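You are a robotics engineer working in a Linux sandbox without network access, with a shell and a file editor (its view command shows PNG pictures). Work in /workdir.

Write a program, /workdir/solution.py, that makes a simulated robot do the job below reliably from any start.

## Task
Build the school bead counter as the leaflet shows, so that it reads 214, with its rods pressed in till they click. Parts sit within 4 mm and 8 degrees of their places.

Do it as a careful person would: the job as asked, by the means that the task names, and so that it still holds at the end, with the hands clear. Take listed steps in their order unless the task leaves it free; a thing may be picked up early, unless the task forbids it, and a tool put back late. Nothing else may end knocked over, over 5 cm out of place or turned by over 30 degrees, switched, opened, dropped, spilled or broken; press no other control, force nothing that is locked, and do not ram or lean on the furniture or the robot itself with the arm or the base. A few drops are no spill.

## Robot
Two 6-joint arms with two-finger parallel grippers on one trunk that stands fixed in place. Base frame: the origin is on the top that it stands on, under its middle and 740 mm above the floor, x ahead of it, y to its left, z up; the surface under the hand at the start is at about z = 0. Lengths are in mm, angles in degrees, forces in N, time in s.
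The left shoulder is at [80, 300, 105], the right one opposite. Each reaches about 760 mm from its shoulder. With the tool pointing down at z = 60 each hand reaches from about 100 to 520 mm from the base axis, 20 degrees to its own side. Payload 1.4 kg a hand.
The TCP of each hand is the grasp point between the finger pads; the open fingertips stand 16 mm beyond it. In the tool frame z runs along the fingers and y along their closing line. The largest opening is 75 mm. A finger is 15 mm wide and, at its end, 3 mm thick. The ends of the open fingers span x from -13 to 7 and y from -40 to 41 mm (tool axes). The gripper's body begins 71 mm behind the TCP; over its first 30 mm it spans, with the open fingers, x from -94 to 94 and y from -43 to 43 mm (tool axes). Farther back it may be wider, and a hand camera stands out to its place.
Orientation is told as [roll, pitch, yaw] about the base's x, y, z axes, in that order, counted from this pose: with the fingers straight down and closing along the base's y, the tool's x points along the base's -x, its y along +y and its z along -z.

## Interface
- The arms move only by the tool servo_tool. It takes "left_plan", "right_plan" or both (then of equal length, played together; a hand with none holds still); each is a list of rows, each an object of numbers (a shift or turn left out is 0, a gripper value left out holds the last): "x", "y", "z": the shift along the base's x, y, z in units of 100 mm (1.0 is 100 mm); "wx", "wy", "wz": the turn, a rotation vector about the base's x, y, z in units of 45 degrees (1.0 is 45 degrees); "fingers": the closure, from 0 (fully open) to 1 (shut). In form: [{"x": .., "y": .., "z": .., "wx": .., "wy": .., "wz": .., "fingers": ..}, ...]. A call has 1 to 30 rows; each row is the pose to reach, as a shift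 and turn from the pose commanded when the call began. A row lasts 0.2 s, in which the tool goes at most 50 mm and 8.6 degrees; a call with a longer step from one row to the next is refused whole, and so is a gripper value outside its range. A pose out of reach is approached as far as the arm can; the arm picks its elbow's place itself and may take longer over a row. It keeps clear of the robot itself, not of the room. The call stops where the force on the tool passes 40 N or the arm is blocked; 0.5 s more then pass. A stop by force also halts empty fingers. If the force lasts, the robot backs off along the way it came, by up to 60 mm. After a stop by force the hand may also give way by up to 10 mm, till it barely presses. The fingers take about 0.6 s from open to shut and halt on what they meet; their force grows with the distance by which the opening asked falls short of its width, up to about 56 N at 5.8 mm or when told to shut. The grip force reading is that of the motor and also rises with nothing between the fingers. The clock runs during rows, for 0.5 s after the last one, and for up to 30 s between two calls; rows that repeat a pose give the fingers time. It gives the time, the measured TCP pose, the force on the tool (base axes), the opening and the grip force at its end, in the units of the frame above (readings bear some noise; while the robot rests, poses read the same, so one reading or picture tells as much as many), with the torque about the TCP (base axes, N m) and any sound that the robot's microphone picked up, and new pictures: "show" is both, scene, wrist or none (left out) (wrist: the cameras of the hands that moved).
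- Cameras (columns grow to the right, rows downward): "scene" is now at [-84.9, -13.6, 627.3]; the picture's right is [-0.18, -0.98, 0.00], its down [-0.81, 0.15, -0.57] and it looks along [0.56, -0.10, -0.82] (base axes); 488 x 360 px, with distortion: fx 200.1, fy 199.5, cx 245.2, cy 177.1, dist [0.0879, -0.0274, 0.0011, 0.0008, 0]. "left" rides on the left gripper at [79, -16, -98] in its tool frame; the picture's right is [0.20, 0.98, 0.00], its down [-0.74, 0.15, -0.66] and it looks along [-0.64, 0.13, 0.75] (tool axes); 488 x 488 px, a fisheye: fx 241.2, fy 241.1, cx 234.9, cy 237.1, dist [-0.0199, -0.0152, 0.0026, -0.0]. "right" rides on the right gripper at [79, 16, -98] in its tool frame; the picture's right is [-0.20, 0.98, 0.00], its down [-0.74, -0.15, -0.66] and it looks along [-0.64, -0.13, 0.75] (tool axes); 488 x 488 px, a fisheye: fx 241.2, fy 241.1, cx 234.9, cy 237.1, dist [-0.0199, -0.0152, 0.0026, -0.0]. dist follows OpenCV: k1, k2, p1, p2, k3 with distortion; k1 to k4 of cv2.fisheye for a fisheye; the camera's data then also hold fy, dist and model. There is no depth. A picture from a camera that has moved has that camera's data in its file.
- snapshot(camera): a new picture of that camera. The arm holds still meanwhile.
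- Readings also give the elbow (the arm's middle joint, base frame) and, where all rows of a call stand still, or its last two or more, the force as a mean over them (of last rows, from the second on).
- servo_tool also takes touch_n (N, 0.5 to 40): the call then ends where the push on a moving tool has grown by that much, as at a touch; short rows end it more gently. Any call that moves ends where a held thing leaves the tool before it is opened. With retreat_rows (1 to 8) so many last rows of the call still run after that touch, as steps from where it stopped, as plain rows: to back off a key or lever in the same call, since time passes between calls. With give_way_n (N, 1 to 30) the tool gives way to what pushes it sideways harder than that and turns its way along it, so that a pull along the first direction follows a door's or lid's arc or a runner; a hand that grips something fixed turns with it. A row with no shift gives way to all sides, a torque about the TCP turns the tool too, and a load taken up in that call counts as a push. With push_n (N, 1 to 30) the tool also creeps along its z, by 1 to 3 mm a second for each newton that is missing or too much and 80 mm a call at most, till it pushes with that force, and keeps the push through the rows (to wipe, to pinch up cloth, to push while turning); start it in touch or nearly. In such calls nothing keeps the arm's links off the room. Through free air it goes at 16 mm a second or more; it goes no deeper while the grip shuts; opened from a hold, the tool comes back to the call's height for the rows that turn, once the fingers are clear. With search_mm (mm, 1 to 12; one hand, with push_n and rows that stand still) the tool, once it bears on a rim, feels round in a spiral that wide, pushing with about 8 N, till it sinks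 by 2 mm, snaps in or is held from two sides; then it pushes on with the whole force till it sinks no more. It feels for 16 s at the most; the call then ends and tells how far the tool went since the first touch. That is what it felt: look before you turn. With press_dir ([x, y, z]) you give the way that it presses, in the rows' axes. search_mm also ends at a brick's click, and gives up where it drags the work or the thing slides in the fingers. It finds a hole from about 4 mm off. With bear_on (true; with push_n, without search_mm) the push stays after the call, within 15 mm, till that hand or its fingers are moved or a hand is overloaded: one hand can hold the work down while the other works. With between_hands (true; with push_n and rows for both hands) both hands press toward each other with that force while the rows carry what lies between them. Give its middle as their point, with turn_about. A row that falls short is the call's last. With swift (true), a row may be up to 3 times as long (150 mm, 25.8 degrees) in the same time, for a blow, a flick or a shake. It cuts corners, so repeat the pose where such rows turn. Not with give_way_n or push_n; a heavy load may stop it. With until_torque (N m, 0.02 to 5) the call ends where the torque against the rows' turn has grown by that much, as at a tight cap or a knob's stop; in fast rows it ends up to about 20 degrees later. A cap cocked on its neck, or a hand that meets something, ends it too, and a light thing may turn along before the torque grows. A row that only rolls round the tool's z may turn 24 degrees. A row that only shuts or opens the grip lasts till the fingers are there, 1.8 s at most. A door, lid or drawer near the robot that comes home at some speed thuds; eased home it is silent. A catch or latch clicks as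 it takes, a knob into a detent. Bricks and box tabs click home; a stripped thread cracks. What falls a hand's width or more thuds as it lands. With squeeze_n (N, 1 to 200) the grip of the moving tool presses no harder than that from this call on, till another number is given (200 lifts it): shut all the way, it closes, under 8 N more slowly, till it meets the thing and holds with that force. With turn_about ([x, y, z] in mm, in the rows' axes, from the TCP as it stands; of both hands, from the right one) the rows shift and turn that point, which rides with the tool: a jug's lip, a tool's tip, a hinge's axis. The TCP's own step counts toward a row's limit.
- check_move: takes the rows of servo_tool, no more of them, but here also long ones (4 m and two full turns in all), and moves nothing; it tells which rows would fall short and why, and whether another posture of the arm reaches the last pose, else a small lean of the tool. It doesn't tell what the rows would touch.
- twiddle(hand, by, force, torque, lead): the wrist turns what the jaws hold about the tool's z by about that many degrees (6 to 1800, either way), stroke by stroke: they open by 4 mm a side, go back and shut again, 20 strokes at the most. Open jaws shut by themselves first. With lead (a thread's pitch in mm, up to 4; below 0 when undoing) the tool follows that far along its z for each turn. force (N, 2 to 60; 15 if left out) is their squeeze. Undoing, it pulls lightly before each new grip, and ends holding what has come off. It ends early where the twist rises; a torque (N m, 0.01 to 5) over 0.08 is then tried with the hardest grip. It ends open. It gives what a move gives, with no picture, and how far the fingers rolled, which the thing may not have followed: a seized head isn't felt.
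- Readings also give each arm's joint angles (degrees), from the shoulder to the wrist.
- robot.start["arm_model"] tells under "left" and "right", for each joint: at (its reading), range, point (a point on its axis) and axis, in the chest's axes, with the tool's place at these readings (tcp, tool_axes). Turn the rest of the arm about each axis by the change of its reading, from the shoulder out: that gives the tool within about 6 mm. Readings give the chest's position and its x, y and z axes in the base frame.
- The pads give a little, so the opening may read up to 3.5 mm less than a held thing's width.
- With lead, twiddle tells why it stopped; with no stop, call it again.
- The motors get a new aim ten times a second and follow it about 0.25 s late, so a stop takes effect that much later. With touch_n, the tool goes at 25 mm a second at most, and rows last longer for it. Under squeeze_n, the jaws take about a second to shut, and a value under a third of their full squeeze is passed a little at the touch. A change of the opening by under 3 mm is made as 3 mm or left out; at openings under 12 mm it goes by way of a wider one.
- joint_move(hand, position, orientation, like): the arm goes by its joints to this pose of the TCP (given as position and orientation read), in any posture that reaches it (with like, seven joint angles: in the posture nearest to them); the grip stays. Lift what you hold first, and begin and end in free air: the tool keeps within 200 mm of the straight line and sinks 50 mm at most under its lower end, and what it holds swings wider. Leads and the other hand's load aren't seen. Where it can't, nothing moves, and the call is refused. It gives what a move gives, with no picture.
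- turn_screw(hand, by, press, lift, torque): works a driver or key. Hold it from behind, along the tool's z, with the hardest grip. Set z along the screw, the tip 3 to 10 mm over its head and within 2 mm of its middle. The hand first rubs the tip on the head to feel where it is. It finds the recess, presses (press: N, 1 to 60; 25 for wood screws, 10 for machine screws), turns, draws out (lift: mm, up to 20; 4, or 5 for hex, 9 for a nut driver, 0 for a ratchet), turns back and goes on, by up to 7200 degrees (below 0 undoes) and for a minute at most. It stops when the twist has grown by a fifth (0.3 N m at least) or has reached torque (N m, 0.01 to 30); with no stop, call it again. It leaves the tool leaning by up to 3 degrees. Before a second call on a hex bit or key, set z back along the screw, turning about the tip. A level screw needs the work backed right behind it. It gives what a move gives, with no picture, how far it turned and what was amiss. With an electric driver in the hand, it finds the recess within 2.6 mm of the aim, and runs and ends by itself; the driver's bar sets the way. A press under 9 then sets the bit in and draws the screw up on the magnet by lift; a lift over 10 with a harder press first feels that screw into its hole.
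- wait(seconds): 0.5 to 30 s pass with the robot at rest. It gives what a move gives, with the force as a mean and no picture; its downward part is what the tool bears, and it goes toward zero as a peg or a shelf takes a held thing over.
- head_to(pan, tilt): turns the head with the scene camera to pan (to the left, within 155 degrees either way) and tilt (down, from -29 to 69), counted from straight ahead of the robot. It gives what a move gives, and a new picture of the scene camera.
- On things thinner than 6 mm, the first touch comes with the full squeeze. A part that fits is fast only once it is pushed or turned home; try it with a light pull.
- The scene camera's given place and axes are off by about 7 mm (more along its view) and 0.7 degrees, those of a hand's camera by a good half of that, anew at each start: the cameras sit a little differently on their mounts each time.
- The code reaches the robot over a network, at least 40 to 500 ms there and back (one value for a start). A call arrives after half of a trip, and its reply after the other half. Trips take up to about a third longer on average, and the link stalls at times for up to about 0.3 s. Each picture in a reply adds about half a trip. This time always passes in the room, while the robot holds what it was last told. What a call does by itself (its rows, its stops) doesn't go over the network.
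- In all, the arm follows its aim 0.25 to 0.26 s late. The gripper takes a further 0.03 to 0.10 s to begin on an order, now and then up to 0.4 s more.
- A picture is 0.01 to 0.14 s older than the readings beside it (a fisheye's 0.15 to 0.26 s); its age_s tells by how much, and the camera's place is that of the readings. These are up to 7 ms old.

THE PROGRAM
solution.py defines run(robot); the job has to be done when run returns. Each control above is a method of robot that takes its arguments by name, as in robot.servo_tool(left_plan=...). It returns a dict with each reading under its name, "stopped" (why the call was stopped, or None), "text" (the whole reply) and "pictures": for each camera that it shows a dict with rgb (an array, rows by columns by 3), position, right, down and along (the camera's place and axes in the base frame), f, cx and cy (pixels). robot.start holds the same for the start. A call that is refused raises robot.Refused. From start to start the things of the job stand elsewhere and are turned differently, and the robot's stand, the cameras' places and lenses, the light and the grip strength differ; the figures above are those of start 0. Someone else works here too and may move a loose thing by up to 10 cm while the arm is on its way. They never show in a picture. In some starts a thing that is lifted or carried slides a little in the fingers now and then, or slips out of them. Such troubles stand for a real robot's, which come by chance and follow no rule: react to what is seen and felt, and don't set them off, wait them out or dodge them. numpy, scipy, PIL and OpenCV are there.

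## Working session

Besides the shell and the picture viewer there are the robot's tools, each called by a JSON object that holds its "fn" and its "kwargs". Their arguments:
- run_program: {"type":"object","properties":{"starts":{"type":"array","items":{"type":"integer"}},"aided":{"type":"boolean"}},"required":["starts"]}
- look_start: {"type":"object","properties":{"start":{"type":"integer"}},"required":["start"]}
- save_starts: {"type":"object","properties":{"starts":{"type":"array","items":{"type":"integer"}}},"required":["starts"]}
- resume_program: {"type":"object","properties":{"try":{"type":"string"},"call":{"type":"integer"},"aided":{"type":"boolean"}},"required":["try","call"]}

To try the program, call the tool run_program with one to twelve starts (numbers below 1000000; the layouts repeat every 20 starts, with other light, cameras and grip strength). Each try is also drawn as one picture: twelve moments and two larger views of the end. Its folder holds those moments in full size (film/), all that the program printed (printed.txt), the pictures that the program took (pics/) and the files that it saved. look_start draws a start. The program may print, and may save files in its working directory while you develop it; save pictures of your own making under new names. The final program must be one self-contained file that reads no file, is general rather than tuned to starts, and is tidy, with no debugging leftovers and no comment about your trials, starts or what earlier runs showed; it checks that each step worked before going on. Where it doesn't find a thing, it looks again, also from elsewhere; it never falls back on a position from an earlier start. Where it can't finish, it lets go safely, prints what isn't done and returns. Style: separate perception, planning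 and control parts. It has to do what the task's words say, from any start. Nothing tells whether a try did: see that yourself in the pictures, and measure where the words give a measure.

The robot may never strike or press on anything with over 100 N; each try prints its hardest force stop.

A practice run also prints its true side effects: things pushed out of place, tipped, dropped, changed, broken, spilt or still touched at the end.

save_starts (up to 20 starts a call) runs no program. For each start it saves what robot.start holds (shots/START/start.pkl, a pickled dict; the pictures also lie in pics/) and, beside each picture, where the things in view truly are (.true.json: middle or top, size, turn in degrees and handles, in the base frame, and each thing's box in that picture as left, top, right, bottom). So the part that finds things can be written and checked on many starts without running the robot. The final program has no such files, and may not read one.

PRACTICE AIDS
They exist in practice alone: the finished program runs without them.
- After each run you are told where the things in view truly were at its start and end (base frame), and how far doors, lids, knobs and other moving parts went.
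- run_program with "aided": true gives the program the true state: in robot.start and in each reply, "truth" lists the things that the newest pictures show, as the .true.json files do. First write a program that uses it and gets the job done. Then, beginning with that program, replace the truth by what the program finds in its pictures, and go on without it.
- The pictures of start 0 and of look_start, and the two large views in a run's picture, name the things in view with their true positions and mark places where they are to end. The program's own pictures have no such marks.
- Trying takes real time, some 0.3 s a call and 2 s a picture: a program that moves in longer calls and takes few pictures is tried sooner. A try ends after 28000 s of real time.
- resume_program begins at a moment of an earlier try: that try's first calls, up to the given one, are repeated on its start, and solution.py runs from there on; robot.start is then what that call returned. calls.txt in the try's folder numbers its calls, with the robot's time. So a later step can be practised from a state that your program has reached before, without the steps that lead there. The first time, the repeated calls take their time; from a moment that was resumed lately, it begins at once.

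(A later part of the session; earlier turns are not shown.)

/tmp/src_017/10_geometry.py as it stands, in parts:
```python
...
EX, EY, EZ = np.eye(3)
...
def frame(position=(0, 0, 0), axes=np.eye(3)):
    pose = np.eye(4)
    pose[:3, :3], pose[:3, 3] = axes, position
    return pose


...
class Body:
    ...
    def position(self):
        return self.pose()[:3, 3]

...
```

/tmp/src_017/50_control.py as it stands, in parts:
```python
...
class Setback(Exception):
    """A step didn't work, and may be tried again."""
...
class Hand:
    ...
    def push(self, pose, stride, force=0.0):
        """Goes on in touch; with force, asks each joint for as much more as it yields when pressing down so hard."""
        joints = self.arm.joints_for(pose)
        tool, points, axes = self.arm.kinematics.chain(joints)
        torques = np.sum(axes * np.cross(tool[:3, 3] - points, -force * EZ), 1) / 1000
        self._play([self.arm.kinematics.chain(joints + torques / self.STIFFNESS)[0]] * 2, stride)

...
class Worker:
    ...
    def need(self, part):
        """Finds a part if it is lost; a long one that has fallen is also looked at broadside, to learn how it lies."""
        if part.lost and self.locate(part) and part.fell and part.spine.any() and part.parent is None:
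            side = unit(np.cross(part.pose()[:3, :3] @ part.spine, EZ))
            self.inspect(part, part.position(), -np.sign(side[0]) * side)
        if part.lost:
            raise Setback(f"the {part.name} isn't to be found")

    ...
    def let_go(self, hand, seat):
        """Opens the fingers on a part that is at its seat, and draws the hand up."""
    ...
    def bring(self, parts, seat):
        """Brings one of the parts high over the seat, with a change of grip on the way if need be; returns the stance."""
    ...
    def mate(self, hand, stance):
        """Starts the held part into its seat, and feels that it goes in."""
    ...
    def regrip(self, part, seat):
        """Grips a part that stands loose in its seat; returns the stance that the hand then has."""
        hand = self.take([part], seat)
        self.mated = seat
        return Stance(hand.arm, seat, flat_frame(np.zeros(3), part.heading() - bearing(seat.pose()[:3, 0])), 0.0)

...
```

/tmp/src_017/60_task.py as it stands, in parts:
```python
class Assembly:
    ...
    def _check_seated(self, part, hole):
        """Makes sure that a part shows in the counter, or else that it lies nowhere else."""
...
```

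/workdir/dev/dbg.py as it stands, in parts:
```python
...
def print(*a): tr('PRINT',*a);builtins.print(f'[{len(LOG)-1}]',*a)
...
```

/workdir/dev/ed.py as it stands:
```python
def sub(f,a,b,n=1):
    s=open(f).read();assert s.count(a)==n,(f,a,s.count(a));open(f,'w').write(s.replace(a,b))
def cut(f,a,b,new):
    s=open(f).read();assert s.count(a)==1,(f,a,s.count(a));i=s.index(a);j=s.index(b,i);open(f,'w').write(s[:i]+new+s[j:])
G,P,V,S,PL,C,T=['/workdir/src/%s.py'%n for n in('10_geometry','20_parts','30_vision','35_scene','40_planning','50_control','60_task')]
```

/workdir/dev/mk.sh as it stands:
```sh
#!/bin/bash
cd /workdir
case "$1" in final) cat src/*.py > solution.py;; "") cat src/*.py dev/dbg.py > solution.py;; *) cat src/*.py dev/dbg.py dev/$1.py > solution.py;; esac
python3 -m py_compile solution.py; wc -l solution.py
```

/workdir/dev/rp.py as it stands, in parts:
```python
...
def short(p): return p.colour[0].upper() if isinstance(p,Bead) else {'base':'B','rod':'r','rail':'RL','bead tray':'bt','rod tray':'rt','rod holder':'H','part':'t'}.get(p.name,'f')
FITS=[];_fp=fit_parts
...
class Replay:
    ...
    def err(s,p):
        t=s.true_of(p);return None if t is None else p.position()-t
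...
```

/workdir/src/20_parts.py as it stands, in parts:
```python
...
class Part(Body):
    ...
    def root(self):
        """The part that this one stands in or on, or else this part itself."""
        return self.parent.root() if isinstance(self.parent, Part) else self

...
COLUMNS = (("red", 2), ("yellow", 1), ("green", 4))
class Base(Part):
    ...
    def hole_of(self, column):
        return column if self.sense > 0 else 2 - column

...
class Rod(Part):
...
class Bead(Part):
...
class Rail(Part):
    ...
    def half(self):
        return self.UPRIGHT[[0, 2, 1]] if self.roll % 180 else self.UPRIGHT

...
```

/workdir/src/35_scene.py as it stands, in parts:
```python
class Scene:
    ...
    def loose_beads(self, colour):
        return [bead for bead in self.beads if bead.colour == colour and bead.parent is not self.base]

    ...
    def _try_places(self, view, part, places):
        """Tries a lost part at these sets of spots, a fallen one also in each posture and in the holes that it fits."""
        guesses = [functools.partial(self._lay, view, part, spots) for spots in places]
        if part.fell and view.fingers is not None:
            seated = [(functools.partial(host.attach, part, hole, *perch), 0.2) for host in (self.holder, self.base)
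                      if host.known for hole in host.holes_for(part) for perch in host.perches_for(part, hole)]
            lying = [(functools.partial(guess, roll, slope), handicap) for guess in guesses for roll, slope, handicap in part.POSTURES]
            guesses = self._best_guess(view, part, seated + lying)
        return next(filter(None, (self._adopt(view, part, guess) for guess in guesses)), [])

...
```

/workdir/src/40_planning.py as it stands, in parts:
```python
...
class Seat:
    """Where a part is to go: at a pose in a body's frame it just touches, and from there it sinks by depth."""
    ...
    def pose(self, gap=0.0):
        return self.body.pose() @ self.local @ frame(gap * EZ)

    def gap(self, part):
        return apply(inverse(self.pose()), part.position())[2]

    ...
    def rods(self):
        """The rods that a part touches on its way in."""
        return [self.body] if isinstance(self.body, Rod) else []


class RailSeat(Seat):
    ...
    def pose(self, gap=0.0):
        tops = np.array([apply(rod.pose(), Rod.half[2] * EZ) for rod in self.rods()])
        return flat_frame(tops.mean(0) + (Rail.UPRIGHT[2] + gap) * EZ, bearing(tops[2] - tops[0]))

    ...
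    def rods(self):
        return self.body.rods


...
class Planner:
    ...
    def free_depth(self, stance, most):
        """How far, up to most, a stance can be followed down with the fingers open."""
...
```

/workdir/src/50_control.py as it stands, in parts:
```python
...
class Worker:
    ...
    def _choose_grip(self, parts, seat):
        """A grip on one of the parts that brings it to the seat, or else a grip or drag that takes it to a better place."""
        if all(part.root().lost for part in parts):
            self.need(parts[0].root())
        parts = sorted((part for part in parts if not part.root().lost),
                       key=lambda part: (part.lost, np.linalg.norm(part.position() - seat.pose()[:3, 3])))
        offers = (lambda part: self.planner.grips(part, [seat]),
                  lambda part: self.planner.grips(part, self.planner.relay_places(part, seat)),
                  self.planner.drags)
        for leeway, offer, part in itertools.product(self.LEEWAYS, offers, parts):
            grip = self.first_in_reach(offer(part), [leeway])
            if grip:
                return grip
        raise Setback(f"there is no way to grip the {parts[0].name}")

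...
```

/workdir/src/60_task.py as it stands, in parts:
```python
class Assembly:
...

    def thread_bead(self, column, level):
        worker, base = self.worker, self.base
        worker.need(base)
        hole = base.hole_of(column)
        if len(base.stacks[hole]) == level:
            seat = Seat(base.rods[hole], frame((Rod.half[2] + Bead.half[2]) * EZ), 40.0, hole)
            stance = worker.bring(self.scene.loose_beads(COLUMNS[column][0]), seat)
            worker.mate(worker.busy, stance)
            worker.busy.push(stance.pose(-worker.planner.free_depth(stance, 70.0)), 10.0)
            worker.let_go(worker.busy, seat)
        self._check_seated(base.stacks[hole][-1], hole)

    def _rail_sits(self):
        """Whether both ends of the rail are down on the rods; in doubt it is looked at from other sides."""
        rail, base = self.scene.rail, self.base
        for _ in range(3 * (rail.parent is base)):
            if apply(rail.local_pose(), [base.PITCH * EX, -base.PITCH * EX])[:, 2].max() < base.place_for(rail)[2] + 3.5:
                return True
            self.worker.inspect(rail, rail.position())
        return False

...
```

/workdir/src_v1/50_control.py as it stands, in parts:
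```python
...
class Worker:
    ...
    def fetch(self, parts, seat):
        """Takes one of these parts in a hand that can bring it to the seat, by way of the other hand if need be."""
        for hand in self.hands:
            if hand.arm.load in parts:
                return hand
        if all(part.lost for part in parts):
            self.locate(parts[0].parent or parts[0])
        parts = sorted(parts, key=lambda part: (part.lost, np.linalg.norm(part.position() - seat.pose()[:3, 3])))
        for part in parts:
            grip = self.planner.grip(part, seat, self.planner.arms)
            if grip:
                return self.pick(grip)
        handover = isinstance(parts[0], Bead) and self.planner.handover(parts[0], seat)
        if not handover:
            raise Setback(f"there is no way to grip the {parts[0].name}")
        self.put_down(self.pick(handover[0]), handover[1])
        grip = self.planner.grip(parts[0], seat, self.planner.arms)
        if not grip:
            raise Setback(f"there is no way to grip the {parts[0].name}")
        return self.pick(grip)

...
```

```bash
cd /workdir; python3 - <<'E'
import sys;sys.path.insert(0,'dev')
from ed import *
sub(S,"hole, *perch), 0.2) for host","hole, *perch), 0.12) for host")
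sub(C,'''        raise Setback(f"there is no way to grip the {parts[0].name}")''','''        for part in parts:
            part.root().lost = True
        raise Setback(f"there is no way to grip the {parts[0].name}")''')
cut(T,"    def thread_bead(","    def _rail_sits",'''    def _slide_down(self, stance):
        self.worker.busy.push(stance.pose(-self.worker.planner.free_depth(stance, 70.0)), 10.0)
        self.worker.let_go(self.worker.busy, stance.seat)

    def thread_bead(self, column, level):
        worker, base = self.worker, self.base
        worker.need(base)
        hole = base.hole_of(column)
        seat, stack = Seat(base.rods[hole], frame((Rod.half[2] + Bead.half[2]) * EZ), 40.0, hole), base.stacks[hole]
        if len(stack) == level:
            stance = worker.bring(self.scene.loose_beads(COLUMNS[column][0]), seat)
            worker.mate(worker.busy, stance)
            self._slide_down(stance)
        elif seat.gap(stack[-1]) > -seat.depth:
            self._slide_down(worker.regrip(stack[-1], seat))
        self._check_seated(base.stacks[hole][-1], hole)
        if seat.gap(base.stacks[hole][-1]) > -seat.depth:
            raise Setback("the bead has stuck at the top of its rod")

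''')
E
cd dev; cat > y7.py <<'E'
from rp import *
for a in sys.argv[1:]:
    run,last=a.split(':');rp=Replay(run);rp.want=1
    for name,i,args,r in rp:
        p=getattr(rp,'last',None)
        if name=='observe' and isinstance(p,Bead) and p.fell:
            print(run,i,'lost' if p.lost else '',type(p.parent).__name__,p.position(),rp.err(p),'tilt %.0f'%np.degrees(np.arccos(p.pose()[2,2])),' '.join(f for f in FITS if f[0]==short(p) and '/' not in f))
        if i>int(last): break
E
(python3 y7.py 017_start41:235 017_start44:232 > /tmp/a.txt 2>&1 & python3 y7.py 017_start47:352 017_start42:340 > /tmp/b.txt 2>&1; wait); cat /tmp/a.txt /tmp/b.txt | cut -c1-200
```

```text
017_start41 215  Base [ 257.8 -205.8  160.5] [-2.2  5.2  0.5] tilt 28 G!0 G98 G98
017_start41 217  Base [ 258.1 -205.2  159.7] [-1.9  5.8 -0.3] tilt 28 
017_start41 219  Base [ 258.  -205.2  159.7] [-2.   5.8 -0.3] tilt 28 
017_start41 223  Base [ 258.4 -205.3  159.7] [-1.6  5.7 -0.3] tilt 28 
017_start41 229  Base [ 258.3 -205.6  159.9] [-1.7  5.4 -0.1] tilt 28 
017_start41 231  Base [ 258.4 -205.8  159.9] [-1.6  5.2 -0.1] tilt 29 
017_start41 233  Base [ 258.4 -205.6  159.9] [-1.6  5.4 -0.1] tilt 29 
017_start41 235  Base [ 258.1 -205.6  159.9] [-1.9  5.4 -0.1] tilt 29 G99 G99
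017_start41 237  Base [ 258.1 -205.6  159.9] [-1.9  5.4 -0.1] tilt 29 
017_start44 213  Base [ 280.  -129.9  159.8] [ 1.   6.1 -0.2] tilt 27 Y!0 Y96 Y96
017_start44 215  Base [ 280.2 -129.7  159.2] [ 1.2  6.3 -0.8] tilt 27 
017_start44 217  Base [ 280.1 -130.   159.5] [ 1.1  6.  -0.5] tilt 27 
017_start44 219  Base [ 280.1 -130.   159.8] [ 1.1  6.  -0.2] tilt 27 
017_start44 221  Base [ 279.7 -130.2  159.8] [ 0.7  5.8 -0.2] tilt 27 
017_start44 223  Base [ 280.1 -130.4  159.7] [ 1.1  5.6 -0.3] tilt 27 
017_start44 225  Base [ 280.3 -130.3  159.8] [ 1.3  5.7 -0.2] tilt 27 
017_start44 228  Base [ 280.  -130.4  159.8] [ 1.   5.6 -0.2] tilt 27 
017_start44 231  Base [ 280.  -130.3  159.8] [ 1.   5.7 -0.2] tilt 27 
017_start44 234  Base [ 279.9 -130.5  159.8] [ 0.9  5.5 -0.2] tilt 27 
017_start47 336  Base [ 215.5 -119.7  161.4] [-7.5 -7.7  1.4] tilt 9 G!0 G77 G77
017_start47 338  Base [ 215.7 -119.7  161.6] [-7.3 -7.7  1.6] tilt 8 
017_start47 340  Base [ 215.5 -119.8  161.8] [-7.5 -7.8  1.8] tilt 8 
017_start47 342  Base [ 215.7 -119.3  161.7] [-7.3 -7.3  1.7] tilt 7 
017_start47 344  Base [ 215.8 -119.8  161.6] [-7.2 -7.8  1.6] tilt 6 
017_start47 346  Base [ 215.5 -119.5  161.6] [-7.5 -7.5  1.6] tilt 6 
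017_start47 348  Base [ 215.6 -119.6  161.7] [-7.4 -7.6  1.7] tilt 7 
017_start47 351  Base [ 215.5 -119.5  161.7] [-7.5 -7.5  1.7] tilt 7 
017_start47 353  Base [ 215.5 -119.5  161.7] [-7.5 -7.5  1.7] tilt 7 
017_start42 327  Base [154.2   1.  159.4] [ 2.2 -4.  -0.6] tilt 29 G99 G!0 G99 G99
017_start42 329  Base [153.9   0.7 159.8] [ 1.9 -4.3 -0.2] tilt 29 G99
017_start42 331  Base [154.4   0.8 159.5] [ 2.4 -4.2 -0.5] tilt 29 
017_start42 335  Base [154.2   0.9 159.5] [ 2.2 -4.1 -0.5] tilt 29 G99
017_start42 338  Base [154.2   0.9 159.5] [ 2.2 -4.1 -0.5] tilt 29 G79
```

```bash
cd /workdir; dev/mk.sh; rm -rf /tmp/src_018; cp -r src /tmp/src_018
```

```text
2696 solution.py
```

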